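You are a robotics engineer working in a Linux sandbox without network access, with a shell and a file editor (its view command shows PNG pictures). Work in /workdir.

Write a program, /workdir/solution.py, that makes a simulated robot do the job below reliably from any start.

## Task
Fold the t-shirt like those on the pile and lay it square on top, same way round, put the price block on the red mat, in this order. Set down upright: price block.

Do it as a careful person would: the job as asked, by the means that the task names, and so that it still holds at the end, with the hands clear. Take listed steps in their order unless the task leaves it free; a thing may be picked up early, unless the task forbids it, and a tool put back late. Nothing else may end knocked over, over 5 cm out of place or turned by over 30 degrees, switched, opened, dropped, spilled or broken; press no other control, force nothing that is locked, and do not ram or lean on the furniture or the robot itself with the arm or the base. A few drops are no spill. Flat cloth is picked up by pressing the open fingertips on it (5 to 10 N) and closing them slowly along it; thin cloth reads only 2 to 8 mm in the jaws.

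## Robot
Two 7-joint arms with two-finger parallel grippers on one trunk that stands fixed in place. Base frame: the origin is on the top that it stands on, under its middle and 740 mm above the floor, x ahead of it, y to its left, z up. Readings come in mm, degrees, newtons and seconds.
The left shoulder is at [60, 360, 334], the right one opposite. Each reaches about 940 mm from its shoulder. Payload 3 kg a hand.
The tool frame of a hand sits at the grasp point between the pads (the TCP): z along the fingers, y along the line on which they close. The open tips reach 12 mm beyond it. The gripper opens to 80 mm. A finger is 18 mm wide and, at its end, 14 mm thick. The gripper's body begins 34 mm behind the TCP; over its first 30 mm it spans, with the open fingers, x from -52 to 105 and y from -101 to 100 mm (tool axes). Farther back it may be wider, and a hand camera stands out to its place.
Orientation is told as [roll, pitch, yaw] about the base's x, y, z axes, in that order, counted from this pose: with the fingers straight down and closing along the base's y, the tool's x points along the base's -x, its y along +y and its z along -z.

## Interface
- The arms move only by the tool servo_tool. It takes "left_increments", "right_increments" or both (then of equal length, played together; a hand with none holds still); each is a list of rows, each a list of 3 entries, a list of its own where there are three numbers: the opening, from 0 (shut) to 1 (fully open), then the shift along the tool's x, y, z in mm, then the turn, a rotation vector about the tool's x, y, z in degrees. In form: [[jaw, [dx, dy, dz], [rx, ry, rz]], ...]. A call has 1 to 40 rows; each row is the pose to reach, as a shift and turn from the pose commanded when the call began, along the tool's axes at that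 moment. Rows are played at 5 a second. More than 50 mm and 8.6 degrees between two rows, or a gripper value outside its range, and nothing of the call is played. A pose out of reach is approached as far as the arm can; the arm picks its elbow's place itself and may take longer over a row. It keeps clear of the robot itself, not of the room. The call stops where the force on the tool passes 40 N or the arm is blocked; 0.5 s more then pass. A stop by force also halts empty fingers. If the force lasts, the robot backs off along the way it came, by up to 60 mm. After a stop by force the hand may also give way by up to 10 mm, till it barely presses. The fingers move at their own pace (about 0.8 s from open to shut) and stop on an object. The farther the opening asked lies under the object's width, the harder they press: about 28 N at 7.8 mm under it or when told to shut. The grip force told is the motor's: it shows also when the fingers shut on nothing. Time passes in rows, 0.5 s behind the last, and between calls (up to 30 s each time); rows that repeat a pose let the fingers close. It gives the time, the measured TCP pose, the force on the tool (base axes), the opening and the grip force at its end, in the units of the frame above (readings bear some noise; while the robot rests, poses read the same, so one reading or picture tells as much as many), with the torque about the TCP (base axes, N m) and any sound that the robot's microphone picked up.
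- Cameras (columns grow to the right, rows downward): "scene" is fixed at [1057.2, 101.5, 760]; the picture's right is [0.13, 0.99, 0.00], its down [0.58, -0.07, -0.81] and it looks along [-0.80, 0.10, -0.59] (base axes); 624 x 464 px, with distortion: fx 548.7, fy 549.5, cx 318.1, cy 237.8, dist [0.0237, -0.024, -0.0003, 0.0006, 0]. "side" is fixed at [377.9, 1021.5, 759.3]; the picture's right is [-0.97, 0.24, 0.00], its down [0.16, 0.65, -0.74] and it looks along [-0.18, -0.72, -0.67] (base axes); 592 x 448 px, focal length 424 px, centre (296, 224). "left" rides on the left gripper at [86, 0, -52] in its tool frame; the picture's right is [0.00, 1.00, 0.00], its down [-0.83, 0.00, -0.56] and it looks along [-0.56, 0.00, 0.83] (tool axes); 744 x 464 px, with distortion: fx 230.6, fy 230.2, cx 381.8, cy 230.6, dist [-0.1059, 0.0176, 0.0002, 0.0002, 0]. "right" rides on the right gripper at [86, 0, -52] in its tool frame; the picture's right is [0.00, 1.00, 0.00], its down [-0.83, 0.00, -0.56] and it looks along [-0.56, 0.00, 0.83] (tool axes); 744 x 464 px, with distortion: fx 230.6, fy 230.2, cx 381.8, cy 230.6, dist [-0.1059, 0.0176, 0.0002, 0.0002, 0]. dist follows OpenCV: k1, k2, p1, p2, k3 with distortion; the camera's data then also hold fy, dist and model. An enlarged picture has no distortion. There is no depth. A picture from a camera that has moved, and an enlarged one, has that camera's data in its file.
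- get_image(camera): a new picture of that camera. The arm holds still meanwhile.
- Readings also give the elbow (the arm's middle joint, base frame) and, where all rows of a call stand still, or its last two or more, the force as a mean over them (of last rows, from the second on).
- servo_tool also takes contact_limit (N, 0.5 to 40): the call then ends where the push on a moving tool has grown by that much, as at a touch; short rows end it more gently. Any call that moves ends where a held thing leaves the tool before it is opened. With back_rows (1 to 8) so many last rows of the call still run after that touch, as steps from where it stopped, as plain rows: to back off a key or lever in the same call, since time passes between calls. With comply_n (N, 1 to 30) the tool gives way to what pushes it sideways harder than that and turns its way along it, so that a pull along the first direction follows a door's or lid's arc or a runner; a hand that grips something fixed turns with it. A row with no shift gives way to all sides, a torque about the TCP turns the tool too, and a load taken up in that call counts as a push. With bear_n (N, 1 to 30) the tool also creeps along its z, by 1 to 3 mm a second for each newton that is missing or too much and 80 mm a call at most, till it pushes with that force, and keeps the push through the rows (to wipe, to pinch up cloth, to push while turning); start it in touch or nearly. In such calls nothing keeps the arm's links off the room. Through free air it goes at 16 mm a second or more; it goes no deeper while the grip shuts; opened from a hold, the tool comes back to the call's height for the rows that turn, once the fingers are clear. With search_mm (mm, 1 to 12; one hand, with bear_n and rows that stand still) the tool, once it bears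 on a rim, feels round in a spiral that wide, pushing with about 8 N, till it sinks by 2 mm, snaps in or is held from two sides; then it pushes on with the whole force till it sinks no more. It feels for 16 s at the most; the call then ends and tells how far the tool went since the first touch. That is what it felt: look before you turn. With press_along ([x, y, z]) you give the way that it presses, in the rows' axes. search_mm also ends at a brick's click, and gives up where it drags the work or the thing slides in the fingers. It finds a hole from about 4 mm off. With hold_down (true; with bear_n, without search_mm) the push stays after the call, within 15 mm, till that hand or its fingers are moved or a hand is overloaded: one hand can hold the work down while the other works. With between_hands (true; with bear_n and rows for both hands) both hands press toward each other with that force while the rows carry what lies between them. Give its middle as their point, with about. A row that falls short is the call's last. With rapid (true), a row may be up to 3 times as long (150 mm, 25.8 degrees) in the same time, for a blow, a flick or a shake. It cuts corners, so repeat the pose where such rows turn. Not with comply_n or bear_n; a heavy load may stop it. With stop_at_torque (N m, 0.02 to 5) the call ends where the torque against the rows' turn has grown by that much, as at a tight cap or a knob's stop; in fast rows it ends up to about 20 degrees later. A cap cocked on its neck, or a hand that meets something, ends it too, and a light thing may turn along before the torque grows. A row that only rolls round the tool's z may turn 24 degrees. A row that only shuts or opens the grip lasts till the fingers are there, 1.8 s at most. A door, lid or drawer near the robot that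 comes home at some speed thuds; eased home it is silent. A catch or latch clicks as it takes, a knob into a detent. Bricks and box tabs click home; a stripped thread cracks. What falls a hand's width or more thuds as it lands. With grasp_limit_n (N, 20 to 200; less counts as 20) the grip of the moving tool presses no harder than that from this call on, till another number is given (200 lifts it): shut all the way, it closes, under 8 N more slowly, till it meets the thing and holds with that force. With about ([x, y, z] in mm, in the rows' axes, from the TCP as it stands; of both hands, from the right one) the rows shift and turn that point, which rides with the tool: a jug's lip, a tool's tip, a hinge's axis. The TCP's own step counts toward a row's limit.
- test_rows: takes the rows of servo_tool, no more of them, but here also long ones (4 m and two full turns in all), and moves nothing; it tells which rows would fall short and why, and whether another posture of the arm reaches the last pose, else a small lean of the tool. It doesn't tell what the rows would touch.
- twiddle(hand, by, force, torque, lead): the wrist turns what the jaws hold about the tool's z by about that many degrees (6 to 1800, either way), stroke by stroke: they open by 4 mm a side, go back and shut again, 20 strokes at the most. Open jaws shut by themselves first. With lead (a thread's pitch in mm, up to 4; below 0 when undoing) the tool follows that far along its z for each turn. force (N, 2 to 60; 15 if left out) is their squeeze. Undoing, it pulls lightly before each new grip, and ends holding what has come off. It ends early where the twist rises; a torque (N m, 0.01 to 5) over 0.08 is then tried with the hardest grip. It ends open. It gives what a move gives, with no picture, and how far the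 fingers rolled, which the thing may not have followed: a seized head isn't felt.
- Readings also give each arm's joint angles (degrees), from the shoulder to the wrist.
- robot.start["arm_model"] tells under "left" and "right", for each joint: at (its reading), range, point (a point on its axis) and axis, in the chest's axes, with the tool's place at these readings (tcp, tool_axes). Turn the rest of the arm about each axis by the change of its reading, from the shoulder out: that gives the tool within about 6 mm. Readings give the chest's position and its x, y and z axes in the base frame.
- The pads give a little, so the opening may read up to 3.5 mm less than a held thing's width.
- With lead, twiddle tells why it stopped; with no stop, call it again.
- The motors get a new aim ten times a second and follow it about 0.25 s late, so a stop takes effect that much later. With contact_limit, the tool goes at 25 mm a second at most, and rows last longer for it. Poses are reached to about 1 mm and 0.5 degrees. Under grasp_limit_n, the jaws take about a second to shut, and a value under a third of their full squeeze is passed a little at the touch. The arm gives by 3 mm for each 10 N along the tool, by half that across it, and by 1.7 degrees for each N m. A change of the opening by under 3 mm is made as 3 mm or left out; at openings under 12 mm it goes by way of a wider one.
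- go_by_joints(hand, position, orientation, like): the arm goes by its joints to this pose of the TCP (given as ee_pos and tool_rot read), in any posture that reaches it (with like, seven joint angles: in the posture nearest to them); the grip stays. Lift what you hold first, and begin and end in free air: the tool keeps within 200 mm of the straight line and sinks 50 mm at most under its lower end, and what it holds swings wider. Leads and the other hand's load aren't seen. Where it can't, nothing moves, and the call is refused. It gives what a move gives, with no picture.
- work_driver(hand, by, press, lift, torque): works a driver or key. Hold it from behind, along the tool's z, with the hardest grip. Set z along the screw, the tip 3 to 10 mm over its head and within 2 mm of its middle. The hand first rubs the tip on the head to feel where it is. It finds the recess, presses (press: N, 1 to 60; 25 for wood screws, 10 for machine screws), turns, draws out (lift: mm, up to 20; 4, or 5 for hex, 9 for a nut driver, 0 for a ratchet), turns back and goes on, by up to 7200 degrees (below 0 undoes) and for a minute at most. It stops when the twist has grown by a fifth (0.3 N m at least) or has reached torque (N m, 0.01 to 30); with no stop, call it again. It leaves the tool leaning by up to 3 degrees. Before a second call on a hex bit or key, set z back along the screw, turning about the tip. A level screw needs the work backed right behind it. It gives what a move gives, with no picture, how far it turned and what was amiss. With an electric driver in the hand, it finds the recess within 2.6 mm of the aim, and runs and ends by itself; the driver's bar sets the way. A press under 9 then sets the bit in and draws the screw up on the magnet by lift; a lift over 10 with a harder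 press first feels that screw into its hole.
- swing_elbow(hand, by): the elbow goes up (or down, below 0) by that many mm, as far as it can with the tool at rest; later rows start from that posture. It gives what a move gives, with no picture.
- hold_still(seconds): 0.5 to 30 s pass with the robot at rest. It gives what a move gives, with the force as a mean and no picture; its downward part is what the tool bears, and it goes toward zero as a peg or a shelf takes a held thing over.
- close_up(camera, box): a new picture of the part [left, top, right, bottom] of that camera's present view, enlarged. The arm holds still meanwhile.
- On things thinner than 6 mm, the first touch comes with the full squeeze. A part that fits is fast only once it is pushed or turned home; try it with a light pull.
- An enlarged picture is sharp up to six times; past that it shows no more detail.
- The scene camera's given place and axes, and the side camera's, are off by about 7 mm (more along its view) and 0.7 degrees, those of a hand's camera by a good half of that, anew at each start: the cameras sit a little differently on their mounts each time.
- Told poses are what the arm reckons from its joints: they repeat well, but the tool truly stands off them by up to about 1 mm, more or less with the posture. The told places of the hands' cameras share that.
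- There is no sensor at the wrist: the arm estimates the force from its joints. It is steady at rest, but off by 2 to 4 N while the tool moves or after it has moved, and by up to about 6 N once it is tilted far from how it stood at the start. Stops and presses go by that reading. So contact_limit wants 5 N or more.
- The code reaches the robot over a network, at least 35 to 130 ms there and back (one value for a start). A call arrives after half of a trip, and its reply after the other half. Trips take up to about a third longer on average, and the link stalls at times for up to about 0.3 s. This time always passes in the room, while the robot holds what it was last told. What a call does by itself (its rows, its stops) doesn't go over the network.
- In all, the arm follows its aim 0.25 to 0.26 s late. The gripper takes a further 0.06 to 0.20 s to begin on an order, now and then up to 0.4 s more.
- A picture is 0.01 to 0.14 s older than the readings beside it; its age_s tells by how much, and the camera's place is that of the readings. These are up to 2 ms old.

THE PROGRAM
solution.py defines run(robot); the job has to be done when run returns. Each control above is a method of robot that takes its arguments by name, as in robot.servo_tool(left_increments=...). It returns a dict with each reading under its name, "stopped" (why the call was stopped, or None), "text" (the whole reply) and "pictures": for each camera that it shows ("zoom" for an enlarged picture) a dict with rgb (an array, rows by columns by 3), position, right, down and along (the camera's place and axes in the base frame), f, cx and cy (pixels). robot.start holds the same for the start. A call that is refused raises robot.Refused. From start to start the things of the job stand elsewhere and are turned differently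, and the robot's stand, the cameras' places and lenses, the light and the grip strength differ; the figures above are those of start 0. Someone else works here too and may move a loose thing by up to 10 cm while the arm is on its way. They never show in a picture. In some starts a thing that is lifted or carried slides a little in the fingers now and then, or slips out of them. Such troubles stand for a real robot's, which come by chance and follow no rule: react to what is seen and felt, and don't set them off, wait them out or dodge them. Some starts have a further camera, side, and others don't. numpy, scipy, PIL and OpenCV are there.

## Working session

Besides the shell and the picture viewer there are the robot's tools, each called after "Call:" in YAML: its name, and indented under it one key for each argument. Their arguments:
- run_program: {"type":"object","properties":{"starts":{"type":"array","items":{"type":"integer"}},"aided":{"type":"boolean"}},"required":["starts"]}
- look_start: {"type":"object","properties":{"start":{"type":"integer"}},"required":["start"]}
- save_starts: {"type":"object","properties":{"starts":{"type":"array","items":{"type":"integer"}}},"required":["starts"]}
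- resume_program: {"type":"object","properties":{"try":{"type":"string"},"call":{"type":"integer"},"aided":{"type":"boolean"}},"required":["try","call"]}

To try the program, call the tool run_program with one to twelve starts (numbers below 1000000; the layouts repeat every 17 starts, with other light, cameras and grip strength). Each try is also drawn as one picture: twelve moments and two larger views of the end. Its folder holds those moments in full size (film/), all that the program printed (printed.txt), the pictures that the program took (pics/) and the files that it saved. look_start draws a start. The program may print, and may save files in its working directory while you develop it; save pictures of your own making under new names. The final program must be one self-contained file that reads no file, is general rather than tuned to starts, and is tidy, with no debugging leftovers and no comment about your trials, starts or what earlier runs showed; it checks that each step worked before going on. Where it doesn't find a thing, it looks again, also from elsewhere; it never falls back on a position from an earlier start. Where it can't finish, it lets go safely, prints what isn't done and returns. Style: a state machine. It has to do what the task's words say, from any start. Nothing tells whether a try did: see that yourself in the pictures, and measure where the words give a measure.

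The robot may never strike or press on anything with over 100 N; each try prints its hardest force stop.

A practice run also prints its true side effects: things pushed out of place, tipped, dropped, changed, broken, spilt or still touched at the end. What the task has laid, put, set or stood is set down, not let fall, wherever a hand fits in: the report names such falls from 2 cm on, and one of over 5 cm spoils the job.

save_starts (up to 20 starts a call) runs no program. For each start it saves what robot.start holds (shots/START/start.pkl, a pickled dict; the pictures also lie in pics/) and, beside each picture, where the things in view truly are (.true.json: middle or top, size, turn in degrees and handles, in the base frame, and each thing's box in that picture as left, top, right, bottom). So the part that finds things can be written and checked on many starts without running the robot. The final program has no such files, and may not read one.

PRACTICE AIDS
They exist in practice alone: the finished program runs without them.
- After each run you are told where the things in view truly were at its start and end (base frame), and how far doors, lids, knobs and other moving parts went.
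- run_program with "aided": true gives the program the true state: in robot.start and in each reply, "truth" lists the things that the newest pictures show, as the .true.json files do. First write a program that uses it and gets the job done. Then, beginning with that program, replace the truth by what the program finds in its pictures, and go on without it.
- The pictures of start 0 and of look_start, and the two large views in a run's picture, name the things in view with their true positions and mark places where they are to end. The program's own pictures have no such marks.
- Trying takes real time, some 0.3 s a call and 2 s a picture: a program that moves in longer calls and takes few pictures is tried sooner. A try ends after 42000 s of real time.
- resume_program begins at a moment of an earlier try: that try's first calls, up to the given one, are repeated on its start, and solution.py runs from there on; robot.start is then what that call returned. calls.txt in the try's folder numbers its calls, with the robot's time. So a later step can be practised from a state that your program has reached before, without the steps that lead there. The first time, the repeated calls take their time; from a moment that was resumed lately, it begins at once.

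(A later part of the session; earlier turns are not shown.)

Call:
run_program:
  starts: [199,200,201,202,203,204,205,206,207,208,209,210]

```text
start 199: the program ran to its end; ended at 740 s after 322 calls; force stops 0; side effects: none; picture: runs/069_start199/film.png
truly, at the start (base frame, mm): yellow t-shirt middle [241.0, -1.0, 26.0], its own corners (two of the hem, then the upper outer ends) [[222.0, 0.0, 1.0], [272.0, -45.0, 1.0], [303.0, -73.0, 5.0], [157.0, 50.0, 1.0]], the middle of its top edge [276.0, -111.0, 1.0], 24% lying open; price block middle [372.0, 766.0, 18.0], turned -173.0 degrees; red mat top [397.0, 515.0, 3.0], turned 90.0 degrees; folded yellow t-shirt middle [145.0, 580.0, 52.0], turned 69.0 degrees; folded yellow t-shirt middle [146.0, 587.0, 31.0], turned 70.0 degrees; folded yellow t-shirt middle [139.0, 582.0, 10.0], turned 67.0 degrees
truly, at the end (base frame, mm): yellow t-shirt middle [158.0, 574.0, 76.0], its own corners (two of the hem, then the upper outer ends) [[81.0, 584.0, 69.0], [99.0, 630.0, 78.0], [89.0, 578.0, 81.0], [104.0, 599.0, 66.0]], the middle of its top edge [48.0, 605.0, 64.0], 27% lying open; price block middle [395.0, 516.0, 21.0], turned -175.0 degrees; red mat top [397.0, 515.0, 3.0], turned 90.0 degrees; folded yellow t-shirt middle [146.0, 583.0, 52.0], turned 70.0 degrees; folded yellow t-shirt middle [144.0, 588.0, 31.0], turned 70.0 degrees; folded yellow t-shirt middle [138.0, 582.0, 10.0], turned 67.0 degrees
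Setback in fold_in_half: the arms have no room for the move
The job is done.

start 200: the program ran to its end; ended at 843 s after 360 calls; force stops 0; side effects: none; picture: runs/069_start200/film.png
truly, at the start (base frame, mm): yellow t-shirt middle [184.0, -95.0, 26.0], its own corners (two of the hem, then the upper outer ends) [[168.0, -86.0, 1.0], [192.0, -148.0, 1.0], [208.0, -187.0, 5.0], [131.0, -12.0, 1.0]], the middle of its top edge [167.0, -209.0, 1.0], 24% lying open; price block middle [425.0, 641.0, 18.0], turned 118.0 degrees; red mat top [397.0, 515.0, 3.0], turned 90.0 degrees; folded yellow t-shirt middle [214.0, 557.0, 52.0], turned 62.0 degrees; folded yellow t-shirt middle [216.0, 560.0, 31.0], turned 63.0 degrees; folded yellow t-shirt middle [208.0, 558.0, 10.0], turned 61.0 degrees
truly, at the end (base frame, mm): yellow t-shirt middle [228.0, 556.0, 75.0], its own corners (two of the hem, then the upper outer ends) [[160.0, 580.0, 68.0], [183.0, 638.0, 76.0], [222.0, 625.0, 72.0], [152.0, 550.0, 73.0]], the middle of its top edge [126.0, 596.0, 65.0], 27% lying open; price block middle [393.0, 518.0, 21.0], turned 103.0 degrees; red mat top [397.0, 515.0, 3.0], turned 90.0 degrees; folded yellow t-shirt middle [213.0, 561.0, 52.0], turned 62.0 degrees; folded yellow t-shirt middle [215.0, 561.0, 31.0], turned 63.0 degrees; folded yellow t-shirt middle [208.0, 558.0, 10.0], turned 61.0 degrees
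Setback in check_packet: the shirt is not folded neatly
Setback in put_block: stopped in row 5 (left hand): the force on the tool changed by as much as was asked; the commanded pose now lies on the row's line, as far along as the tool got
Setback in put_block: stopped in row 3 (left hand): the force on the tool changed by as much as was asked; the commanded pose now lies on the row's line, as far along as the tool got
The job is done.

start 201: the program ran to its end; ended at 410 s after 171 calls; force stops 0; side effects: none; picture: runs/069_start201/film.png
truly, at the start (base frame, mm): yellow t-shirt middle [238.0, -13.0, 26.0], its own corners (two of the hem, then the upper outer ends) [[220.0, -6.0, 1.0], [254.0, -64.0, 1.0], [275.0, -100.0, 5.0], [172.0, 61.0, 1.0]], the middle of its top edge [238.0, -128.0, 1.0], 24% lying open; price block middle [355.0, 674.0, 18.0], turned -122.0 degrees; red mat top [347.0, 565.0, 3.0], turned 90.0 degrees; folded yellow t-shirt middle [149.0, 591.0, 52.0], turned 75.0 degrees; folded yellow t-shirt middle [148.0, 603.0, 31.0], turned 76.0 degrees; folded yellow t-shirt middle [142.0, 597.0, 10.0], turned 73.0 degrees
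truly, at the end (base frame, mm): yellow t-shirt middle [163.0, 586.0, 78.0], its own corners (two of the hem, then the upper outer ends) [[112.0, 587.0, 79.0], [107.0, 616.0, 78.0], [111.0, 599.0, 79.0], [91.0, 563.0, 66.0]], the middle of its top edge [60.0, 596.0, 68.0], 27% lying open; price block middle [348.0, 565.0, 21.0], turned 178.0 degrees; red mat top [347.0, 565.0, 3.0], turned 90.0 degrees; folded yellow t-shirt middle [148.0, 591.0, 52.0], turned 77.0 degrees; folded yellow t-shirt middle [148.0, 603.0, 31.0], turned 76.0 degrees; folded yellow t-shirt middle [141.0, 597.0, 10.0], turned 74.0 degrees
The job is done.

start 202: the program ran to its end; ended at 409 s after 172 calls; force stops 0; side effects: none; picture: runs/069_start202/film.png
truly, at the start (base frame, mm): yellow t-shirt middle [237.0, -55.0, 26.0], its own corners (two of the hem, then the upper outer ends) [[223.0, -42.0, 1.0], [231.0, -109.0, 1.0], [237.0, -150.0, 5.0], [206.0, 38.0, 1.0]], the middle of its top edge [191.0, -161.0, 1.0], 24% lying open; price block middle [384.0, 644.0, 18.0], turned -89.0 degrees; red mat top [347.0, 565.0, 3.0], turned 90.0 degrees; folded yellow t-shirt middle [146.0, 572.0, 52.0], turned 61.0 degrees; folded yellow t-shirt middle [148.0, 576.0, 31.0], turned 62.0 degrees; folded yellow t-shirt middle [140.0, 573.0, 10.0], turned 60.0 degrees
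truly, at the end (base frame, mm): yellow t-shirt middle [168.0, 565.0, 76.0], its own corners (two of the hem, then the upper outer ends) [[92.0, 572.0, 70.0], [141.0, 617.0, 77.0], [155.0, 646.0, 73.0], [107.0, 580.0, 80.0]], the middle of its top edge [67.0, 609.0, 64.0], 27% lying open; price block middle [352.0, 568.0, 21.0], turned -149.0 degrees; red mat top [347.0, 565.0, 3.0], turned 90.0 degrees; folded yellow t-shirt middle [147.0, 576.0, 52.0], turned 62.0 degrees; folded yellow t-shirt middle [147.0, 576.0, 31.0], turned 62.0 degrees; folded yellow t-shirt middle [140.0, 574.0, 10.0], turned 60.0 degrees
The job is done.

start 203: the program ran to its end; ended at 452 s after 194 calls; force stops 0; side effects: none; picture: runs/069_start203/film.png
truly, at the start (base frame, mm): yellow t-shirt middle [290.0, -196.0, 26.0], its own corners (two of the hem, then the upper outer ends) [[274.0, -185.0, 1.0], [293.0, -249.0, 1.0], [305.0, -289.0, 5.0], [244.0, -108.0, 1.0]], the middle of its top edge [262.0, -307.0, 1.0], 24% lying open; price block middle [334.0, 724.0, 18.0], turned 92.0 degrees; red mat top [397.0, 465.0, 3.0], turned 90.0 degrees; folded yellow t-shirt middle [178.0, 539.0, 52.0], turned 78.0 degrees; folded yellow t-shirt middle [177.0, 554.0, 31.0], turned 79.0 degrees; folded yellow t-shirt middle [171.0, 547.0, 10.0], turned 77.0 degrees
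truly, at the end (base frame, mm): yellow t-shirt middle [183.0, 541.0, 76.0], its own corners (two of the hem, then the upper outer ends) [[127.0, 541.0, 82.0], [115.0, 593.0, 67.0], [134.0, 600.0, 72.0], [131.0, 492.0, 78.0]], the middle of its top edge [68.0, 558.0, 64.0], 28% lying open; price block middle [396.0, 463.0, 21.0], turned -3.0 degrees; red mat top [397.0, 465.0, 3.0], turned 90.0 degrees; folded yellow t-shirt middle [177.0, 541.0, 52.0], turned 79.0 degrees; folded yellow t-shirt middle [176.0, 554.0, 31.0], turned 79.0 degrees; folded yellow t-shirt middle [170.0, 547.0, 10.0], turned 77.0 degrees
Setback in put_block: the fingers shut on nothing
The job is done.

start 204: the program ran to its end; ended at 458 s after 188 calls; force stops 0; side effects: none; picture: runs/069_start204/film.png
truly, at the start (base frame, mm): yellow t-shirt middle [233.0, -87.0, 26.0], its own corners (two of the hem, then the upper outer ends) [[215.0, -82.0, 1.0], [254.0, -136.0, 1.0], [279.0, -170.0, 5.0], [161.0, -20.0, 1.0]], the middle of its top edge [244.0, -201.0, 1.0], 24% lying open; price block middle [302.0, 684.0, 18.0], turned -17.0 degrees; red mat top [347.0, 515.0, 3.0], turned 90.0 degrees
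truly, at the end (base frame, mm): yellow t-shirt middle [119.0, 578.0, 76.0], its own corners (two of the hem, then the upper outer ends) [[85.0, 537.0, 79.0], [26.0, 609.0, 70.0], [45.0, 563.0, 74.0], [83.0, 518.0, 74.0]], the middle of its top edge [12.0, 563.0, 90.0], 25% lying open; price block middle [346.0, 514.0, 21.0], turned -18.0 degrees; red mat top [347.0, 515.0, 3.0], turned 90.0 degrees; folded yellow t-shirt middle [91.0, 572.0, 52.0], turned 104.0 degrees; folded yellow t-shirt middle [85.0, 571.0, 31.0], turned 104.0 degrees; folded yellow t-shirt middle [81.0, 563.0, 10.0], turned 101.0 degrees
Not done: lay it square on the pile.

start 205: the program ran to its end; ended at 412 s after 172 calls; force stops 0; side effects: none; picture: runs/069_start205/film.png
truly, at the start (base frame, mm): yellow t-shirt middle [241.0, 34.0, 26.0], its own corners (two of the hem, then the upper outer ends) [[223.0, 40.0, 1.0], [257.0, -17.0, 1.0], [280.0, -53.0, 5.0], [174.0, 107.0, 1.0]], the middle of its top edge [242.0, -81.0, 1.0], 24% lying open; price block middle [311.0, 762.0, 18.0], turned -114.0 degrees; red mat top [347.0, 565.0, 3.0], turned 90.0 degrees; folded yellow t-shirt middle [192.0, 558.0, 52.0], turned 96.0 degrees; folded yellow t-shirt middle [185.0, 559.0, 31.0], turned 97.0 degrees; folded yellow t-shirt middle [180.0, 554.0, 10.0], turned 94.0 degrees
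truly, at the end (base frame, mm): yellow t-shirt middle [209.0, 556.0, 77.0], its own corners (two of the hem, then the upper outer ends) [[133.0, 523.0, 70.0], [126.0, 590.0, 73.0], [173.0, 567.0, 76.0], [177.0, 529.0, 78.0]], the middle of its top edge [108.0, 529.0, 65.0], 25% lying open; price block middle [342.0, 566.0, 21.0], turned -173.0 degrees; red mat top [347.0, 565.0, 3.0], turned 90.0 degrees; folded yellow t-shirt middle [191.0, 557.0, 52.0], turned 98.0 degrees; folded yellow t-shirt middle [184.0, 559.0, 31.0], turned 97.0 degrees; folded yellow t-shirt middle [179.0, 554.0, 10.0], turned 94.0 degrees
The job is done.

start 206: the program ran to its end; ended at 422 s after 171 calls; force stops 0; side effects: none; picture: runs/069_start206/film.png
truly, at the start (base frame, mm): yellow t-shirt middle [146.0, 8.0, 26.0], its own corners (two of the hem, then the upper outer ends) [[132.0, 21.0, 1.0], [140.0, -45.0, 1.0], [146.0, -87.0, 5.0], [115.0, 102.0, 1.0]], the middle of its top edge [100.0, -98.0, 1.0], 24% lying open; price block middle [276.0, 689.0, 18.0], turned -33.0 degrees; red mat top [347.0, 565.0, 3.0], turned 90.0 degrees; folded yellow t-shirt middle [64.0, 598.0, 52.0], turned 91.0 degrees; folded yellow t-shirt middle [58.0, 603.0, 31.0], turned 92.0 degrees; folded yellow t-shirt middle [55.0, 599.0, 10.0], turned 89.0 degrees
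truly, at the end (base frame, mm): yellow t-shirt middle [84.0, 597.0, 77.0], its own corners (two of the hem, then the upper outer ends) [[22.0, 572.0, 75.0], [16.0, 652.0, 73.0], [17.0, 617.0, 73.0], [28.0, 597.0, 70.0]], the middle of its top edge [-17.0, 591.0, 72.0], 27% lying open; price block middle [346.0, 564.0, 21.0], turned -5.0 degrees; red mat top [347.0, 565.0, 3.0], turned 90.0 degrees; folded yellow t-shirt middle [64.0, 597.0, 52.0], turned 92.0 degrees; folded yellow t-shirt middle [57.0, 603.0, 31.0], turned 92.0 degrees; folded yellow t-shirt middle [54.0, 599.0, 10.0], turned 89.0 degrees
The job is done.

start 207: the program ran to its end; ended at 440 s after 188 calls; force stops 0; side effects: none; picture: runs/069_start207/film.png
truly, at the start (base frame, mm): yellow t-shirt middle [176.0, -32.0, 26.0], its own corners (two of the hem, then the upper outer ends) [[159.0, -24.0, 1.0], [189.0, -83.0, 1.0], [208.0, -121.0, 5.0], [114.0, 46.0, 1.0]], the middle of its top edge [169.0, -146.0, 1.0], 24% lying open; price block middle [372.0, 685.0, 18.0], turned 116.0 degrees; red mat top [347.0, 565.0, 3.0], turned 90.0 degrees; folded yellow t-shirt middle [167.0, 654.0, 52.0], turned 109.0 degrees; folded yellow t-shirt middle [161.0, 660.0, 31.0], turned 110.0 degrees; folded yellow t-shirt middle [158.0, 651.0, 10.0], turned 108.0 degrees
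truly, at the end (base frame, mm): yellow t-shirt middle [181.0, 657.0, 75.0], its own corners (two of the hem, then the upper outer ends) [[111.0, 617.0, 70.0], [100.0, 661.0, 70.0], [136.0, 627.0, 85.0], [117.0, 675.0, 71.0]], the middle of its top edge [91.0, 607.0, 66.0], 26% lying open; price block middle [347.0, 567.0, 21.0], turned 143.0 degrees; red mat top [347.0, 565.0, 3.0], turned 90.0 degrees; folded yellow t-shirt middle [167.0, 653.0, 52.0], turned 111.0 degrees; folded yellow t-shirt middle [160.0, 660.0, 31.0], turned 110.0 degrees; folded yellow t-shirt middle [157.0, 651.0, 10.0], turned 108.0 degrees
The job is done.

start 208: the program ran to its end; ended at 420 s after 184 calls; force stops 0; side effects: none; picture: runs/069_start208/film.png
truly, at the start (base frame, mm): yellow t-shirt middle [179.0, -6.0, 26.0], its own corners (two of the hem, then the upper outer ends) [[160.0, -4.0, 1.0], [207.0, -52.0, 1.0], [237.0, -81.0, 5.0], [97.0, 49.0, 1.0]], the middle of its top edge [207.0, -118.0, 1.0], 24% lying open; price block middle [309.0, 718.0, 18.0], turned -155.0 degrees; red mat top [347.0, 515.0, 3.0], turned 90.0 degrees; folded yellow t-shirt middle [109.0, 561.0, 52.0], turned 71.0 degrees; folded yellow t-shirt middle [109.0, 570.0, 31.0], turned 72.0 degrees; folded yellow t-shirt middle [102.0, 565.0, 10.0], turned 70.0 degrees
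truly, at the end (base frame, mm): yellow t-shirt middle [111.0, 555.0, 76.0], its own corners (two of the hem, then the upper outer ends) [[61.0, 556.0, 71.0], [66.0, 618.0, 70.0], [55.0, 598.0, 68.0], [45.0, 559.0, 63.0]], the middle of its top edge [-3.0, 600.0, 62.0], 28% lying open; price block middle [347.0, 516.0, 21.0], turned -161.0 degrees; red mat top [347.0, 515.0, 3.0], turned 90.0 degrees; folded yellow t-shirt middle [108.0, 560.0, 52.0], turned 73.0 degrees; folded yellow t-shirt middle [108.0, 571.0, 31.0], turned 72.0 degrees; folded yellow t-shirt middle [102.0, 565.0, 10.0], turned 70.0 degrees
Setback in put_block: the fingers shut on nothing
The job is done.

start 209: the program ran to its end; ended at 417 s after 170 calls; force stops 0; side effects: none; picture: runs/069_start209/film.png
truly, at the start (base frame, mm): yellow t-shirt middle [248.0, -52.0, 26.0], its own corners (two of the hem, then the upper outer ends) [[229.0, -50.0, 1.0], [277.0, -96.0, 1.0], [308.0, -125.0, 5.0], [164.0, 1.0, 1.0]], the middle of its top edge [280.0, -162.0, 1.0], 24% lying open; price block middle [399.0, 756.0, 18.0], turned -127.0 degrees; red mat top [397.0, 565.0, 3.0], turned 90.0 degrees; folded yellow t-shirt middle [177.0, 574.0, 52.0], turned 108.0 degrees; folded yellow t-shirt middle [170.0, 579.0, 31.0], turned 109.0 degrees; folded yellow t-shirt middle [167.0, 570.0, 10.0], turned 106.0 degrees
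truly, at the end (base frame, mm): yellow t-shirt middle [193.0, 576.0, 76.0], its own corners (two of the hem, then the upper outer ends) [[128.0, 531.0, 70.0], [95.0, 610.0, 68.0], [127.0, 544.0, 80.0], [146.0, 563.0, 68.0]], the middle of its top edge [104.0, 516.0, 65.0], 26% lying open; price block middle [396.0, 565.0, 21.0], turned -156.0 degrees; red mat top [397.0, 565.0, 3.0], turned 90.0 degrees; folded yellow t-shirt middle [175.0, 575.0, 52.0], turned 110.0 degrees; folded yellow t-shirt middle [170.0, 579.0, 31.0], turned 109.0 degrees; folded yellow t-shirt middle [166.0, 570.0, 10.0], turned 106.0 degrees
The job is done.

start 210: the program ran to its end; ended at 456 s after 188 calls; force stops 0; side effects: none; picture: runs/069_start210/film.png
truly, at the start (base frame, mm): yellow t-shirt middle [213.0, 25.0, 26.0], its own corners (two of the hem, then the upper outer ends) [[198.0, 37.0, 1.0], [214.0, -28.0, 1.0], [225.0, -69.0, 5.0], [170.0, 115.0, 1.0]], the middle of its top edge [180.0, -85.0, 1.0], 24% lying open; price block middle [398.0, 606.0, 18.0], turned 98.0 degrees; red mat top [347.0, 565.0, 3.0], turned 90.0 degrees; folded yellow t-shirt middle [130.0, 586.0, 52.0], turned 83.0 degrees; folded yellow t-shirt middle [128.0, 598.0, 31.0], turned 84.0 degrees; folded yellow t-shirt middle [122.0, 595.0, 10.0], turned 82.0 degrees
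truly, at the end (base frame, mm): yellow t-shirt middle [141.0, 588.0, 79.0], its own corners (two of the hem, then the upper outer ends) [[81.0, 576.0, 72.0], [76.0, 628.0, 70.0], [84.0, 610.0, 74.0], [93.0, 593.0, 80.0]], the middle of its top edge [37.0, 607.0, 69.0], 25% lying open; price block middle [345.0, 566.0, 21.0], turned 2.0 degrees; red mat top [347.0, 565.0, 3.0], turned 90.0 degrees; folded yellow t-shirt middle [129.0, 589.0, 52.0], turned 84.0 degrees; folded yellow t-shirt middle [128.0, 598.0, 31.0], turned 84.0 degrees; folded yellow t-shirt middle [122.0, 595.0, 10.0], turned 82.0 degrees
The job is done.
```

```bash
cd /workdir && cp solution.py dev/final_v5.py && rm -rf dev/src_069 && cp -r src dev/src_069 && cd dev && cat ends2.py | head -70; python3 ends2.py 069
```

```text
"""ends2.py RUN: extents of the stack's outline in the pile's frame, last overhead view; enlarged"""
import sys,glob,os,re
from geo import *
G={}; exec(open('/workdir/dev/final_v4.py').read(),G); g=type('g',(),G)
ims=[]
for run in sys.argv[1:]:
  for d in sorted(glob.glob('/workdir/runs/%s*'%run)):
    fs=sorted(f for f in glob.glob(d+'/pics/*_left.png') if '/000_' not in f)
    first=None; grey=g.Picture(load(fs[0])).grey
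    for f in fs[:9]:
        p=load(f); s=g.find_slab(g.Picture(p,grey),500,42)
        if s is not None and (first is None or np.linalg.norm(p['position'][:2]-s.centre)<best): first=s; best=np.linalg.norm(p['position'][:2]-s.centre)
    cand=[f for f in fs[-20:] if load(f)['position'][2]>400 and np.linalg.norm(load(f)['position'][:2]-[max(first.centre[0],170),first.centre[1]])<32]
    p=load(cand[-1]); v=g.Overhead(g.Picture(p,grey),72,500,1.0)
    sh=min(v.garments(),key=lambda s:np.linalg.norm(s.centre-first.centre)); l=first.local(sh.outline)
    b=g.Box.narrowest(sh.outline,first.angle,20)
    print(d[-3:],'along %.0f..%.0f across %.0f..%.0f'%(l[:,0].min(),l[:,0].max(),l[:,1].min(),l[:,1].max()),'box %.0f x %.0f turn %.0f full %.2f'%(b.length,b.width,b.angle-first.angle,sh.area/b.length/b.width))
    a,c=np.meshgrid(np.arange(-140,140,.7),np.arange(-120,120,.7),indexing='ij')
    pts=np.dstack([first.centre+a[...,None]*first.along+c[...,None]*first.across,np.full(a.shape,76.)])
    P=g.Picture(p,grey); im=np.ascontiguousarray(P.sample(P.rgb,pts).astype(np.uint8))
    cv2.rectangle(im,(int((120-94.5)/.7),int((140-104)/.7)),(int((120+94.5)/.7),int((140+114.5)/.7)),(0,255,255),1)
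    cv2.line(im,(int(120/.7),0),(int(120/.7),60),(0,255,255),1)
    cv2.putText(im,d[-3:],(4,16),0,0.6,(255,0,255),2); ims.append(im)
save('/tmp/s.png',tile(ims,4))
199 along -116..118 across -98..87 box 230 x 184 turn 4 full 0.90
200 along -109..122 across -93..98 box 239 x 188 turn 6 full 0.86
201 along -115..114 across -96..90 box 228 x 183 turn 2 full 0.90
202 along -105..127 across -89..94 box 234 x 181 turn 2 full 0.90
203 along -126..118 across -91..93 box 247 x 184 turn -2 full 0.87
204 along -105..132 across -89..95 box 239 x 181 turn 6 full 0.81
205 along -113..120 across -92..95 box 230 x 186 turn 3 full 0.87
206 along -110..120 across -90..96 box 232 x 186 turn 2 full 0.88
207 along -111..120 across -89..94 box 232 x 182 turn 4 full 0.89
208 along -126..112 across -101..90 box 250 x 185 turn 7 full 0.87
209 along -111..119 across -101..90 box 231 x 187 turn 7 full 0.80
210 along -113..114 across -84..96 box 228 x 180 turn 2 full 0.89
```

View /tmp/s.png

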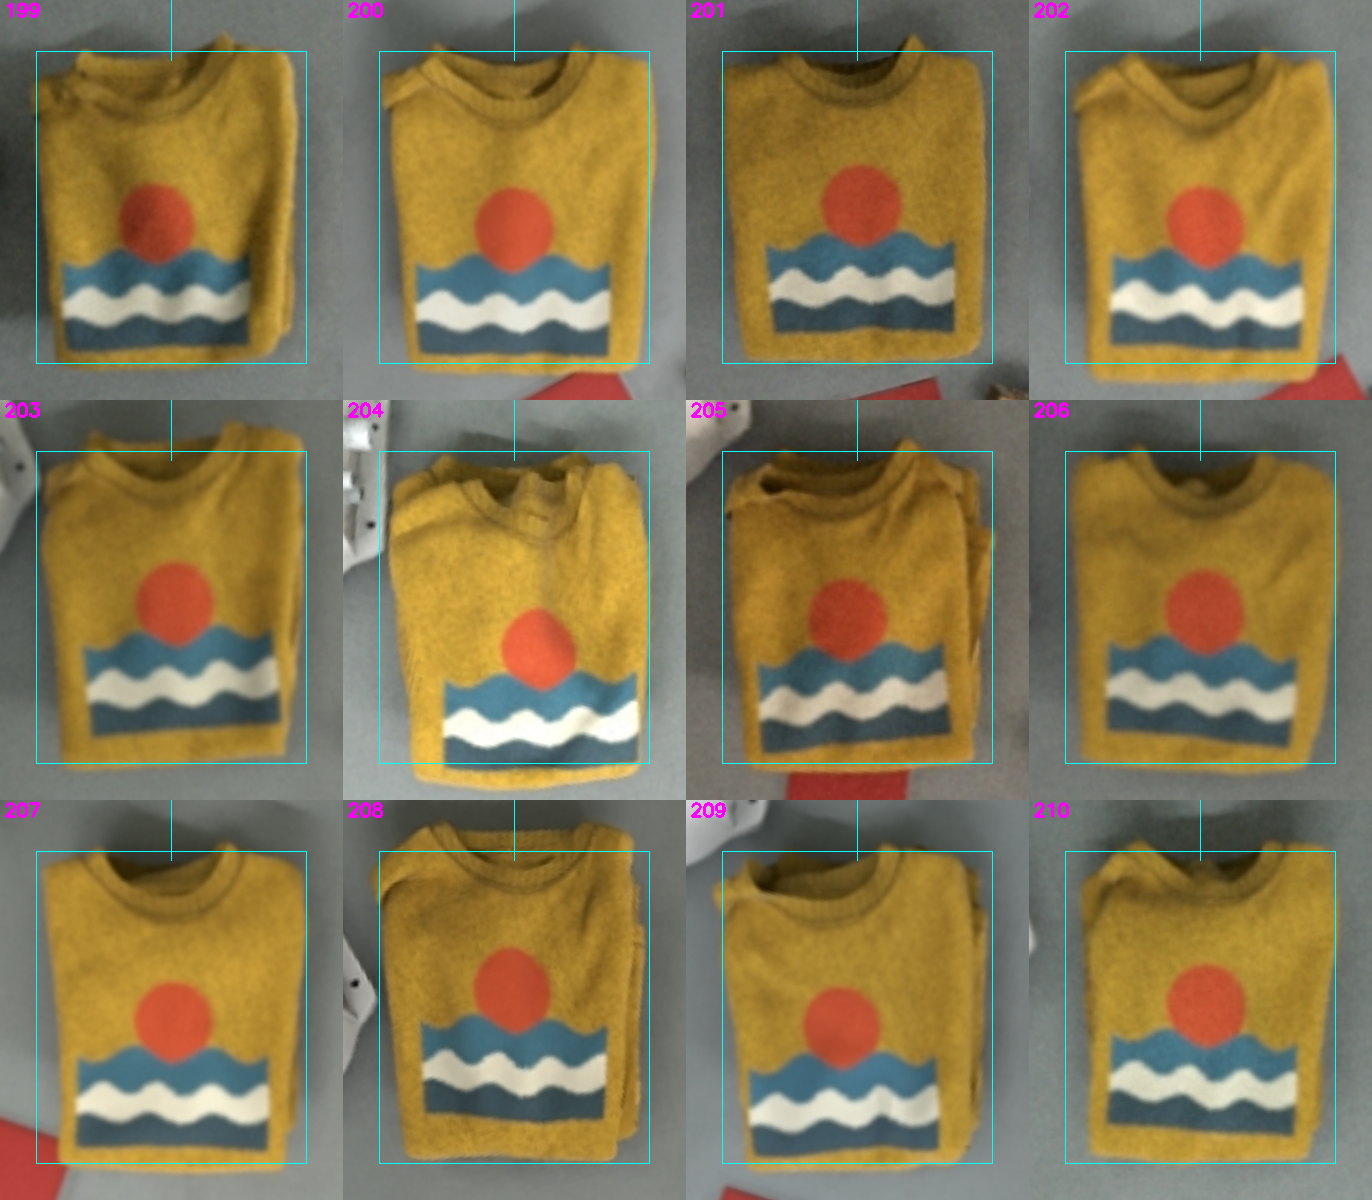

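```bash
cd /workdir && ls runs/069_start204/ runs/069_start204/film; tail -45 runs/069_start204/calls.txt | cut -c1-200; cat src/60_pile.py | sed -n 1,420p
```

```text
runs/069_start204/:
calls.txt
film
film.png
pics
printed.txt
solution.py

runs/069_start204/film:
00_0s.png
01_23s.png
02_43s.png
03_67s.png
04_95s.png
05_122s.png
06_152s.png
07_198s.png
08_250s.png
09_314s.png
10_375s.png
11_458s.png
144 348.4 s servo_tool
145 350.4 s servo_tool
146 356.4 s servo_tool
147 362.4 s servo_tool
148 365.0 s servo_tool
149 368.0 s go_by_joints
150 371.0 s go_by_joints
151 372.4 s servo_tool
152 372.5 s get_image
153 375.4 s go_by_joints
154 381.9 s servo_tool
155 383.4 s servo_tool
156 386.6 s servo_tool
157 392.4 s servo_tool
158 394.6 s servo_tool
159 400.7 s servo_tool
160 403.8 s go_by_joints
161 409.2 s servo_tool
162 410.9 s go_by_joints
163 416.1 s servo_tool
164 417.9 s go_by_joints
165 419.3 s servo_tool
166 419.4 s get_image
167 419.6 s get_image
168 421.4 s go_by_joints
169 421.4 s get_image
170 423.3 s go_by_joints
171 423.4 s get_image
172 425.0 s go_by_joints
173 425.1 s get_image
174 429.3 s go_by_joints
175 429.4 s get_image
176 430.8 s servo_tool
177 433.1 s servo_tool
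178 434.7 s servo_tool
179 445.5 s servo_tool
180 447.0 s servo_tool
181 450.2 s servo_tool
182 452.7 s go_by_joints
183 454.1 s servo_tool
184 454.2 s get_image
185 455.5 s go_by_joints
186 455.6 s get_image
187 457.4 s go_by_joints
188 457.6 s get_image
    # ------------------------------------------------------------------------ states: onto the pile

    def clear_front(self):
        """Sets the price block aside if it stands where the hands or the cloth have to pass."""
        self.pile = self.see_slab(self.pile.centre, self.pile.base)
        block = self.see_block()
        spot = self.spot_behind_tray(block) if self.home.is_in_the_middle() else self.spot_beside_pile(block)
        if spot is None:
            return self.slide_tray_out
        self.move_block(block, spot, 0.0)
        return self.clear_front

    def spot_beside_pile(self, block):
        """The nearest place that leaves the hand room to reach under the pile's top shirt."""
        def in_the_way(xy, margin):
            along, across = self.pile.local(xy)
            return along < 390 and abs(across) < 80 + margin

        if not in_the_way(block.centre, 0):
            return None
        shifts = sorted(range(-300, 301, 10), key=abs)
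        spots = [np.array([self.edge - 50, block.centre[1] + shift]) for shift in shifts]
        spots = [spot for spot in spots if not in_the_way(spot, 20) and np.linalg.norm(spot - self.mat.centre) > 100]
        reach = self.table_reach(spots[0][1] + 55)
        return min(spots, key=lambda spot: spot[1] + 55 > reach)

    def spot_behind_tray(self, block):
        """With the pile in the middle, tray and block wait at the table's left end while the t-shirt is folded."""
        self.aside = self.aside or max(self.table_reach(560.0) - 100, 370.0)
        spot = np.array([self.edge + self.OVERHANG - Slab.LENGTH - 52, self.aside + 40])
        return spot if np.linalg.norm(block.centre - spot) > 20 else None

    def slide_tray_out(self):
        """Pushes the pile's top shirt forward from behind, so that a finger can get under its fold."""
        pile = self.pile
        tray = self.see_slab(pile.centre, pile.base)
        short = self.SLID_OUT - pile.local(tray.centre)[0]
        if short < 8:
            return self.fetch_tray
        options, costs = [], []
        for offset, swing, tilt, side in itertools.product((0, 25, 50, 70), (0, 12, 24), (0, -10, 10), (-1, 1)):
            axes = jaws_along_x(side, tilt, -swing, tray.angle)
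            contact = tray.point(-Slab.LENGTH / 2 - 4, offset)
            push = (tray.centre - contact) / (Slab.LENGTH / 2 + 4)

            def way(forward, z, **more):
                return tip_at(at(contact - 14 * tray.along + forward * push, tray.base + z), axes, **more)
            options.append([way(-16, 68), way(-16, 9, step=20), way(short, 9, step=8),
                            way(short - 8, 9), way(short - 8, 78)])
            costs.append(0.2 * (offset + swing + abs(tilt)))
        plan = self.body.plan({"left": options}, {"left": costs})
        self.body.begin(plan)
        self.body.move({"left": [Way(jaw=0, rows=3)]})
        self.body.move(plan.ways)
        return self.slide_tray_out

    def ferry(self, source, target, height):
        """Carries the tray between the pile and the table's front edge, by its fold and with no cloth in the grip."""
        if source.base:
            take, depth = source.hook, 28
        else:
            source = Slab(source.point(-self.NUDGE), source.angle, 0)
            take, depth = source.scoop, min(31, source.point(Slab.LENGTH / 2)[0] - self.edge - 5)
        if depth < 25:
            raise Setback("the tray does not overhang the front edge")
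        options = []
        for side in (1, -1):
            ways = take(side, depth)
            for slab, out, step in ((source, False, 12), (source, True, 22), (target, True, 22), (target, False, 22)):
                over = Slab([max(slab.centre[0], 295), slab.centre[1]], slab.angle / 2, 0) if out else slab
                ways.append(over.way(side, 0, 4, Slab.THICKNESS, depth, 0, height - over.base, step=step))
            options.append(ways + target.release(side, depth))
        plan, held = self.body.plan({"left": options}), len(take(1, depth))
        self.body.begin(plan)
        self.body.move(plan.part(0, held))
        try:
            self.shut(["left"])
            if not -3 < self.body.gap("left") - Slab.SQUEEZED < (3 if self.repeats < 3 else 9):
                raise Missed("the fingers do not hold the tray alone")
        except Missed:
            back = plan.ways["left"][held - 2::-1]
            self.body.move({"left": [Way(jaw=back[-1].jaw, rows=4)] + back})
            raise
        self.carry(plan.part(held, held + 1))
        self.carry(plan.part(held + 1, held + 4))
        self.carry(plan.part(held + 4, held + 6))
        self.body.move(plan.part(held + 6))

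    def fetch_tray(self):
        """Lays the pile's top shirt at the front edge: beside the folded one, or well aside while there is none."""
        last = self.tray or self.pile
        tray = self.see_slab(last.centre, last.base)
        if self.tray is None and self.pile.local(tray.centre)[0] < self.SLID_OUT - 12:
            return self.slide_tray_out
        y = self.aside if self.packet is None else self.packet.centre[1] + 235
        desk = Slab([self.edge + self.OVERHANG - Slab.LENGTH / 2, y], 0, 0)
        self.ferry(tray, desk, 150)
        self.tray = desk
        if self.packet is not None:
            return self.check_packet
        return self.lift_heap if self.holder is None else self.take_tip

    def load_tray(self):
        """Lifts the folded shirt by both ends of its fold and lays it on the tray, collar first."""
        packet = self.packet
        tray = self.tray = self.see_slab(self.tray.centre, 0)
        options, costs = {}, {}
        for hand, side in SIDE.items():
            across = packet.sides.mean() + 70 * side
            end = (self.edge + 2 - packet.point(0, across)[0]) / packet.along[0]
            gripped = packet.length / 2 - end
            hanging = max(packet.length, packet.sun_to_fold + 120) - gripped
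            if gripped < 8:
                raise Setback("the fold does not overhang the front edge")
            grip, goal = packet.point(end, across), tray.point(Slab.LENGTH / 2 + self.JUT - gripped, 70 * side)
            options[hand], costs[hand] = [], []
            for first, tilt, second, last in itertools.product((0, 12), (15, 30, 45), (0, 15, 30), (35, 45)):
                def way(xy, z, tilt, yaw, swing, **more):
                    return tip_at(at(xy, z), jaws_along_x(side, tilt, -side * swing, yaw), **more)

                def taking(forward, z, tilt, **more):
                    return way(grip + forward * packet.along, z, tilt, packet.angle, first, **more)

                def laying(forward, z, tilt, **more):
                    return way(goal + forward * tray.along, Slab.THICKNESS + z, tilt, tray.angle, second, **more)
                ready = taking(43, 34, 62)
                options[hand].append([
                    Way(ready.position + [10, 50 * side, 60], ready.axes, 1.0),
                    ready, taking(0, 8, 62, step=15), taking(-5, 50, 45, step=20),
                    taking(-50, 150, 20, step=25), taking(-110, hanging + 70, 5, step=25),
                    laying(-hanging - 25, hanging + 48, tilt, step=30),
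                    laying(-hanging - 19, hanging + 14, tilt, step=15),
                    laying(21 - hanging, hanging - 18, max(tilt, 20), step=15),
                    laying(-0.53 * hanging, 0.63 * hanging, max(tilt, 30), step=20),
                    laying(-40, 60, last, step=20), laying(0, 19, last, step=15),
                    laying(0, 28, last, jaw=0.35, rows=3), laying(gripped + 22, 28, last, step=12),
                    laying(gripped + 30, 130, 30)])
                costs[hand].append(0.5 * first + 0.3 * (tilt + second + 45 - last))
        plan = self.body.plan(options, costs)
        self.body.begin(plan)
        self.body.move(plan.part(0, 3))
        self.shut(HANDS)
        self.carry(plan.part(3, 7))
        self.carry(plan.part(7, 12))
        self.carry(plan.part(12))
        self.see_sun(tray.centre, Slab.THICKNESS + 20)
        return self.shove_pile_home if self.home.is_in_the_middle() else self.return_tray

    def shirt_offset(self, slab):
        """How far the folded shirt that lies on a pressed one is from being flush with its fold and its sides."""
        packet = self.packet
        sun = slab.local(self.see_sun(slab.centre, slab.base + Slab.THICKNESS + 20).centre)
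        return sun + [min(packet.sun_to_fold, 114) - Slab.LENGTH / 2, packet.sides.mean() - packet.sun[1]]

    def return_tray(self):
        """Takes the tray back to the pile, with the folded shirt on it."""
        self.ferry(self.tray, Slab(self.pile.point(self.SLID_OUT - 10), self.pile.angle, self.pile.base), 160)
        self.tray = None
        return self.push_tray_home

    def push_tray_home(self):
        """Pushes the tray back till it is flush with the shirts under it; the fingers rise, to ease it off them."""
        pile, options, costs = self.pile, [], []
        for yaw, lean in itertools.product((0, 180), (30, 40, 20)):
            axes = tool(pile.angle + yaw, lean * np.cos(np.radians(yaw)))

            def way(forward, z, **more):
                return tip_at(at(pile.point(Slab.LENGTH / 2 + forward), pile.base + z), axes, **more)
            options.append([way(110, 80, jaw=1.0), way(110, 8), way(36, 8, step=8), way(4, 13, step=8),
                            way(4, 9), way(35, 11), way(50, 100)])
            costs.append(0.4 * abs(lean - 30))
        plan = self.body.plan({"left": options}, {"left": costs})
        self.body.begin(plan)
        self.body.move(plan.ways)
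        return self.smooth_shirt if self.holder is None else self.take_tip

    def smooth_shirt(self):
        """Strokes and pats down the middle of the fold, which the finger that held the tray has lifted."""
        pile, options, costs = self.pile, [], []
        for yaw, lean, swing in itertools.product((0, 180), (35, 45, 25), (0, -10, 10, -20, 20)):
            axes = turn(at(pile.along, 0), swing) @ tool(pile.angle + yaw, lean * np.cos(np.radians(yaw)))

            def way(along, z, **more):
                return tip_at(at(pile.point(along), pile.base + Slab.THICKNESS + z), axes, **more)
            options.append([way(140, 90, jaw=0.25), way(22, 85), way(22, 56), way(76, 22, step=12), way(74, 58),
                            way(96, 58), way(100, 14, step=12), Way(rows=2), way(104, 90, step=20)])
            costs.append(0.4 * abs(lean - 35) + abs(swing))
        with contextlib.suppress(NoRoom):
            plan = self.body.plan({"left": options}, {"left": costs})
            self.body.begin(plan)
            self.body.move(plan.ways)
        return self.square_shirt

    def square_shirt(self):
        """Checks that the folded shirt's edges lie over those of the pile; if not, draws it there by its fold."""
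        pile, top = self.pile, 3 * Slab.THICKNESS
        offset = self.shirt_offset(pile)
        if offset[0] > -14 and abs(offset[1]) < 12 or offset[0] > 10 or self.repeats > 4:
            stray = self.find_shirt(self.look_down(self.within_view(pile.centre)), 8.0)
            if stray is None and -20 < offset[0] < 30 and abs(offset[1]) < 20:
                self.undone.remove(STACK)
            return self.put_block
        opening, forward = ((26, 0), (40, 4), (52, 8), (40, -8), (64, 0))[self.repeats if offset[0] < -25 else 0]
        fold = pile.point(Slab.LENGTH / 2 + offset[0] - 8 + forward, offset[1])
        goal = pile.point(Slab.LENGTH / 2 - 3 + forward)
        options, costs = [], []
        for side, swing, tilt in itertools.product((1, -1), (0, -10, 10, -20, 20, -30), (0, 8)):
            axes = jaws_along_x(side, tilt, swing, pile.angle)

            def way(xy, z, **more):
                return tip_at(at(xy, top + z), axes, **more)
            hover = way(fold, 8).position - 12 * axes[:, 2]
            options.append([Way(hover + 55 * UP, axes), Way(hover), way(goal, 10 + 0.1 * abs(swing), step=6),
                            Way(jaw=0.3, rows=3), way(goal, 80, step=20)])
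            costs.append(1.6 * abs(swing) + 1.5 * tilt)
        plan = self.body.plan({"left": options}, {"left": costs})
        self.pinch(plan, opening / 80, 7)
        self.carry(plan.part(2))
        return self.square_shirt

    # ------------------------------------------------------------------------ states: a pile in the middle of the table

    def see_rest_of_pile(self):
        """Finds the pile while its top shirt is borrowed."""
        rest = self.see_slab(self.pile.centre, Slab.THICKNESS)
        self.pile = Slab(rest.centre, rest.angle, self.home.base)

    def shove(self, goal):
        """Pushes what is left of the pile toward a pose with two open fingers, as far as one hand reaches."""
        body, (side, path) = self.body, self.pile.shoved_to(goal)
        behind = 8 + (FOLDED_WIDTH if side % 180 else Slab.LENGTH) / 2

        def way(slab, gap, offset=0, flip=0):
            ahead = direction(slab.angle + side)
            xy = slab.centre - (behind + gap) * ahead + offset * leftward(ahead)
            return Way(at(xy, 19), tool(slab.angle + side + flip), step=20 if gap > 0 else 10)

        choices = list(itertools.product((0, 14, -14), (0, 180)))
        free = [hand for hand in HANDS if hand != self.holder]
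        for count, hand in itertools.product(range(len(path), 1, -2), free):
            options = [[way(path[0], 12, *choice)] + [way(slab, -5, *choice) for slab in path[:count]]
                       for choice in choices]
            options = [[Way(ways[0].position + [35, 0, 80], ways[0].axes)] + ways for ways in options]
            with contextlib.suppress(NoRoom):
                plan = body.plan({hand: options}, {hand: [abs(offset) + flip / 18 for offset, flip in choices]})
                if plan.clearance > 0:
                    break
        else:
            return False
        body.begin(plan)
        body.move({hand: [Way(jaw=1.0, rows=3)]})
        body.move(plan.ways, may_stop=True)
        self.pile = min(path, key=lambda slab: np.linalg.norm(way(slab, -5).position - body.position(hand)))
        clear = body.position(hand) - at(15 * direction(self.pile.angle + side), 0)
        body.move({hand: [Way(clear), Way(clear + [30, 0, 90])]})
        return True

    def shove_pile_aside(self):
        """Pushes the pile to the right, while the right hand holds the t-shirt out of the way."""
        if not self.repeats:
            self.hang_at(np.array([400.0, -570.0, 640.0]))
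        self.see_rest_of_pile()
        if not self.pile.is_in_the_middle():
            self.body.rest("left")
            self.hang_at(self.hanging_place("right"))
            return self.take_tip
        if not self.shove(Slab([self.edge - 100, -430], 0, 0)):
            raise NoRoom("the pile cannot be pushed aside")
        return self.shove_pile_aside

    def shove_pile_home(self):
        """Pushes the pile back to where it stood."""
        self.see_rest_of_pile()
        away = np.linalg.norm(self.pile.centre - self.home.centre)
        if away > 20 + 2 * self.repeats and self.shove(self.home):
            return self.shove_pile_home
        if away > 45:
            self.undone.append("put the pile back where it stood")
        return self.return_tray

    # ------------------------------------------------------------------------ states: the price block

    def move_block(self, block, goal, level):
        """Carries the price block low over the table and sets it down on a surface at height `level`."""
        grip, options, costs, widths = 17.0, [], [], []
        choices = itertools.product((0, 90, 180, 270), (0, 20, -20, 35), range(-90, 91, 30), (0, 50))
        for offset, pitch, spin, bow in choices:
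            width = BLOCK_SIZE[0] if offset % 180 else BLOCK_SIZE[1]
            yaw, middle = block.angle + offset, (block.centre + goal) / 2 + [bow, 0]
            options.append([
                Way(at(block.centre, 140), tool(yaw, max(pitch, 0)), 1.0), Way(at(block.centre, 105), tool(yaw, pitch)),
                Way(at(block.centre, 58), jaw=min((width + 32) / 80, 1.0)), Way(at(block.centre, grip)),
                Way(at(block.centre, grip + 17), step=10),
                Way(at(middle, grip + 17), tool(yaw + spin / 2, pitch), step=25),
                Way(at(goal, grip + 17), tool(yaw + spin, pitch), step=25), Way(at(goal, grip + level - 8)),
                Way(at(goal, 140))])
            askew = abs(wrap(block.angle + spin, 90))
            costs.append(0.2 * (width + abs(pitch) + askew) + 0.05 * (abs(spin) + bow))
            widths.append(width)
        self.body.room.pile, self.body.room.pile_top = self.pile, 3 * Slab.THICKNESS + (38 if level else 0)
        try:
            plan = self.body.plan({"left": options}, {"left": costs})
            self.body.begin(plan)
        finally:
            self.body.room.pile = None
        width = widths[plan.option["left"]]
        again = find_block(self.picture("left"), self.edge)
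        if self.repeats < 2 and (again is None or np.linalg.norm(again.centre - block.centre) > 11):
            raise Missed("the price block is no longer where it was seen")
        self.body.move(plan.part(1, 3))
        self.body.move(plan.part(3, 4), contact_limit=8)
        self.shut(["left"])
        if abs(self.body.gap("left") - width) > 6:
            raise Missed("the price block sits askew in the fingers")
        self.block_place = goal
        self.carry(plan.part(4, 7), contact_limit=14)
        if self.body.move(plan.part(7, 8), may_stop=True, contact_limit=7):
            self.block_place = block.centre
            self.carry({"left": plan.ways["left"][6:3:-1]})
            raise Setback("nothing was felt under the price block")
        self.body.move({"left": [Way(jaw=min((width + 18) / 80, 1.0), rows=4), Way(at(goal, 140), step=25)]})

    def put_block(self):
        """Carries the price block to the mat, till it is seen to stand in its middle."""
        self.mat = self.see_mat(self.mat.centre)
        block = self.see_block()
        if np.abs(self.mat.local(block.centre)).max() < 10:
            self.undone.remove(PLACE)
            return None
        self.move_block(block, self.mat.centre, MAT_SIZE[2])
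        return self.put_block

    # ------------------------------------------------------------------------ the machine

    def after(self, state, setback):
        """The state that follows a setback: the same one again, a new start with the shirt, or none."""
        folding = (self.lift_heap, self.start_over, self.lay_out, self.lift_far_end, self.take_tip, self.spread_hem,
                   self.lay_flat, self.measure_shirt, self.fold_left_side, self.fold_right_side, self.fold_in_half,
                   self.check_packet)
        start_over = self.start_over if self.tries[self.start_over] < self.MOST_RESTARTS else None
        if state == self.load_tray:
            return self.check_packet if self.tries[state] % 3 else start_over
        if state == self.shove_pile_aside:
            return start_over
        harmless = isinstance(setback, Missed) or state not in folding + (self.fetch_tray, self.return_tray)
        if harmless and self.repeats < self.MOST_REPEATS:
            return state
        return start_over if state in folding else None

    def step(self, state):
        """Runs one state and gives the next; after a setback the hands are first emptied and drawn back."""
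        self.tries[state] += 1
        try:
            return state()
        except (Setback, ValueError, IndexError) as setback:  # the latter two: an outline that cannot be measured
            print("Setback in %s: %s" % (state.__name__, setback))
            with contextlib.suppress(Setback):
                self.let_go()
            return self.after(state, setback)

    def run(self):
        state = self.survey
        while state is not None and self.tries[state] < self.MOST_TRIES:
            following = self.step(state)
            state, self.repeats = following, self.repeats + 1 if following == state else 0
        with contextlib.suppress(Setback):
            self.let_go()
        if self.tray is not None:
            self.undone.append("put the pile's top shirt back")
        print("Not done: %s." % "; ".join(self.undone) if self.undone else "The job is done.")


def run(robot):
    Job(robot).run()
```

View /workdir/runs/069_start204/film.png

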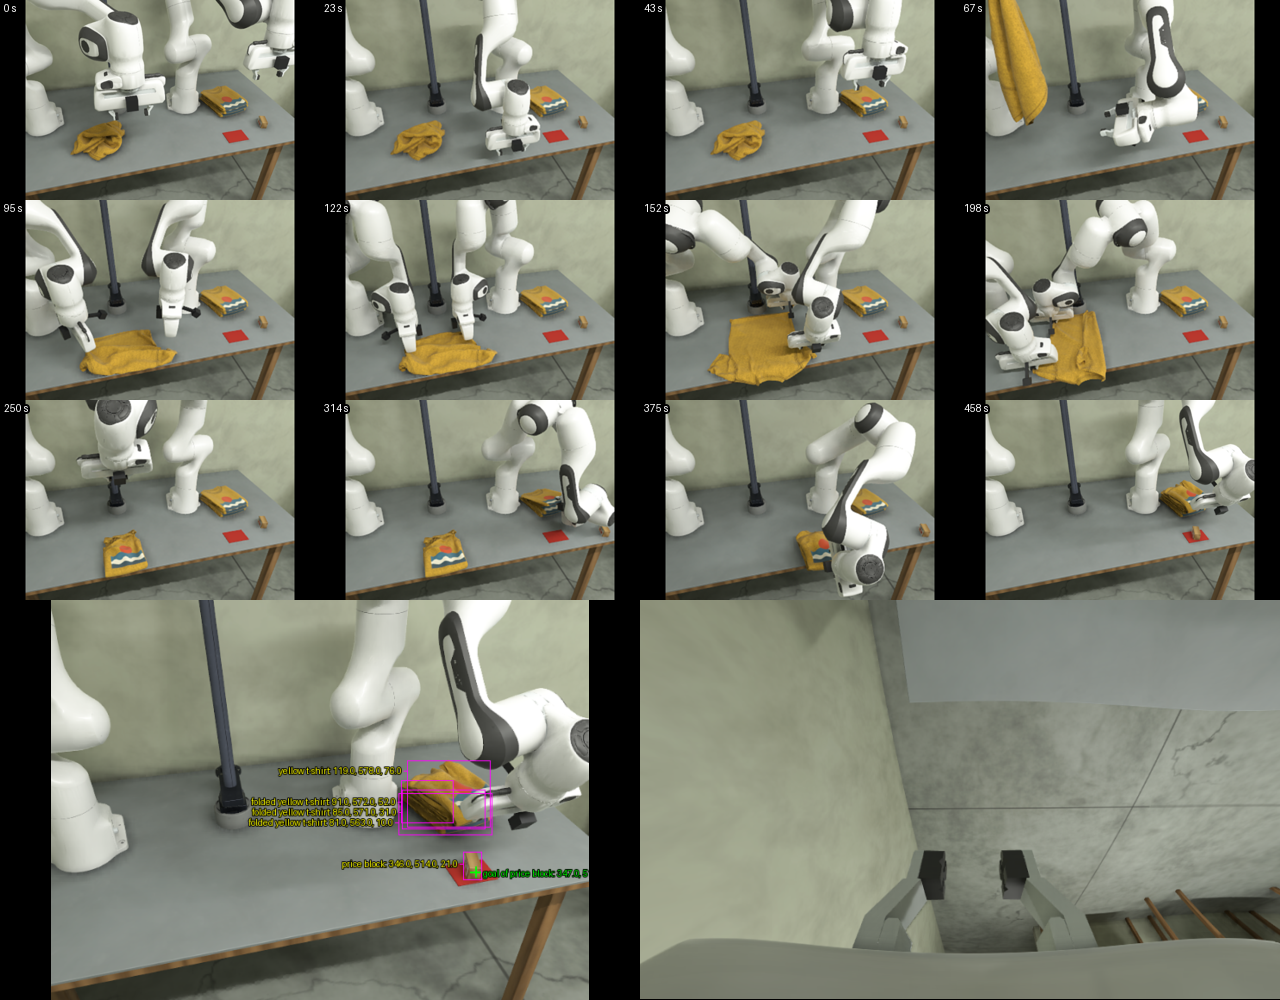

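```bash
cd /workdir/dev && cat stages2.py; python3 stages2.py 204 209 205 208 2>&1 | tail -20
```

```text
from stages import *
ims=[]
for t in sys.argv[1:]:
    d=sorted(glob.glob('/workdir/runs/*_start%s'%t))[-1]
    try:
        o,pile=stages(d); row=[]
        P=o['packet'][0]; pk=g.Packet(g.find_shirt(P,520,[g.Slab((400,245),0,0)],12)); row.append(view(P,pk.centre,0,12,140,120,1.3))
        tray=g.find_slab(o['tray'][0],520,0,np.array([400,240])); txt=''
        for k,s,z in (('loaded',tray,34),('end',pile,76)):
            im=view(o[k][0],s.centre,s.angle,z,140,120,1.3); cv2.rectangle(im,(20,28),(165,196),(0,255,255),1); row.append(im)
            v=g.Overhead(o[k][0],z-4,560,1.0); sh=min(v.garments(),key=lambda q:np.linalg.norm(q.centre-s.centre)); l=s.local(sh.outline)
            sun=s.local(min(v.red_patches()[0],key=lambda q:np.linalg.norm(q.centre-s.centre)).centre)
            txt+=' | %s %4.0f..%3.0f mid %3.0f w %3.0f sun %3.0f %3.0f'%(k,l[:,0].min(),l[:,0].max(),l[np.abs(l[:,1])<10,0].max(),np.ptp(l[:,1]),*sun)
    except Exception as e: print(t,repr(e)); continue
    im=np.hstack(row); cv2.putText(im,t,(4,16),0,0.6,(255,0,255),2); ims.append(im)
    print(t,'packet %.0f x %.0f full %.2f sunfold %3.0f'%(pk.length,pk.width,pk.fullness,pk.sun_to_fold)+txt)
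save('/tmp/s.png',tile(ims,3))
204 packet 213 x 166 full 0.81 sunfold 104 | loaded -109..125 mid 123 w 186 sun  17  15 | end -105..132 mid 132 w 184 sun  35  17
209 packet 220 x 169 full 0.83 sunfold  99 | loaded -110..121 mid 119 w 187 sun  22 -10 | end -111..119 mid 119 w 191 sun  19 -12
205 packet 208 x 166 full 0.93 sunfold  97 | loaded -111..121 mid 119 w 182 sun  20  -4 | end -113..120 mid 117 w 187 sun  14  -8
208 packet 214 x 175 full 0.93 sunfold 116 | loaded -121..120 mid 120 w 189 sun   1   2 | end -126..112 mid 110 w 191 sun  -7  -2
```

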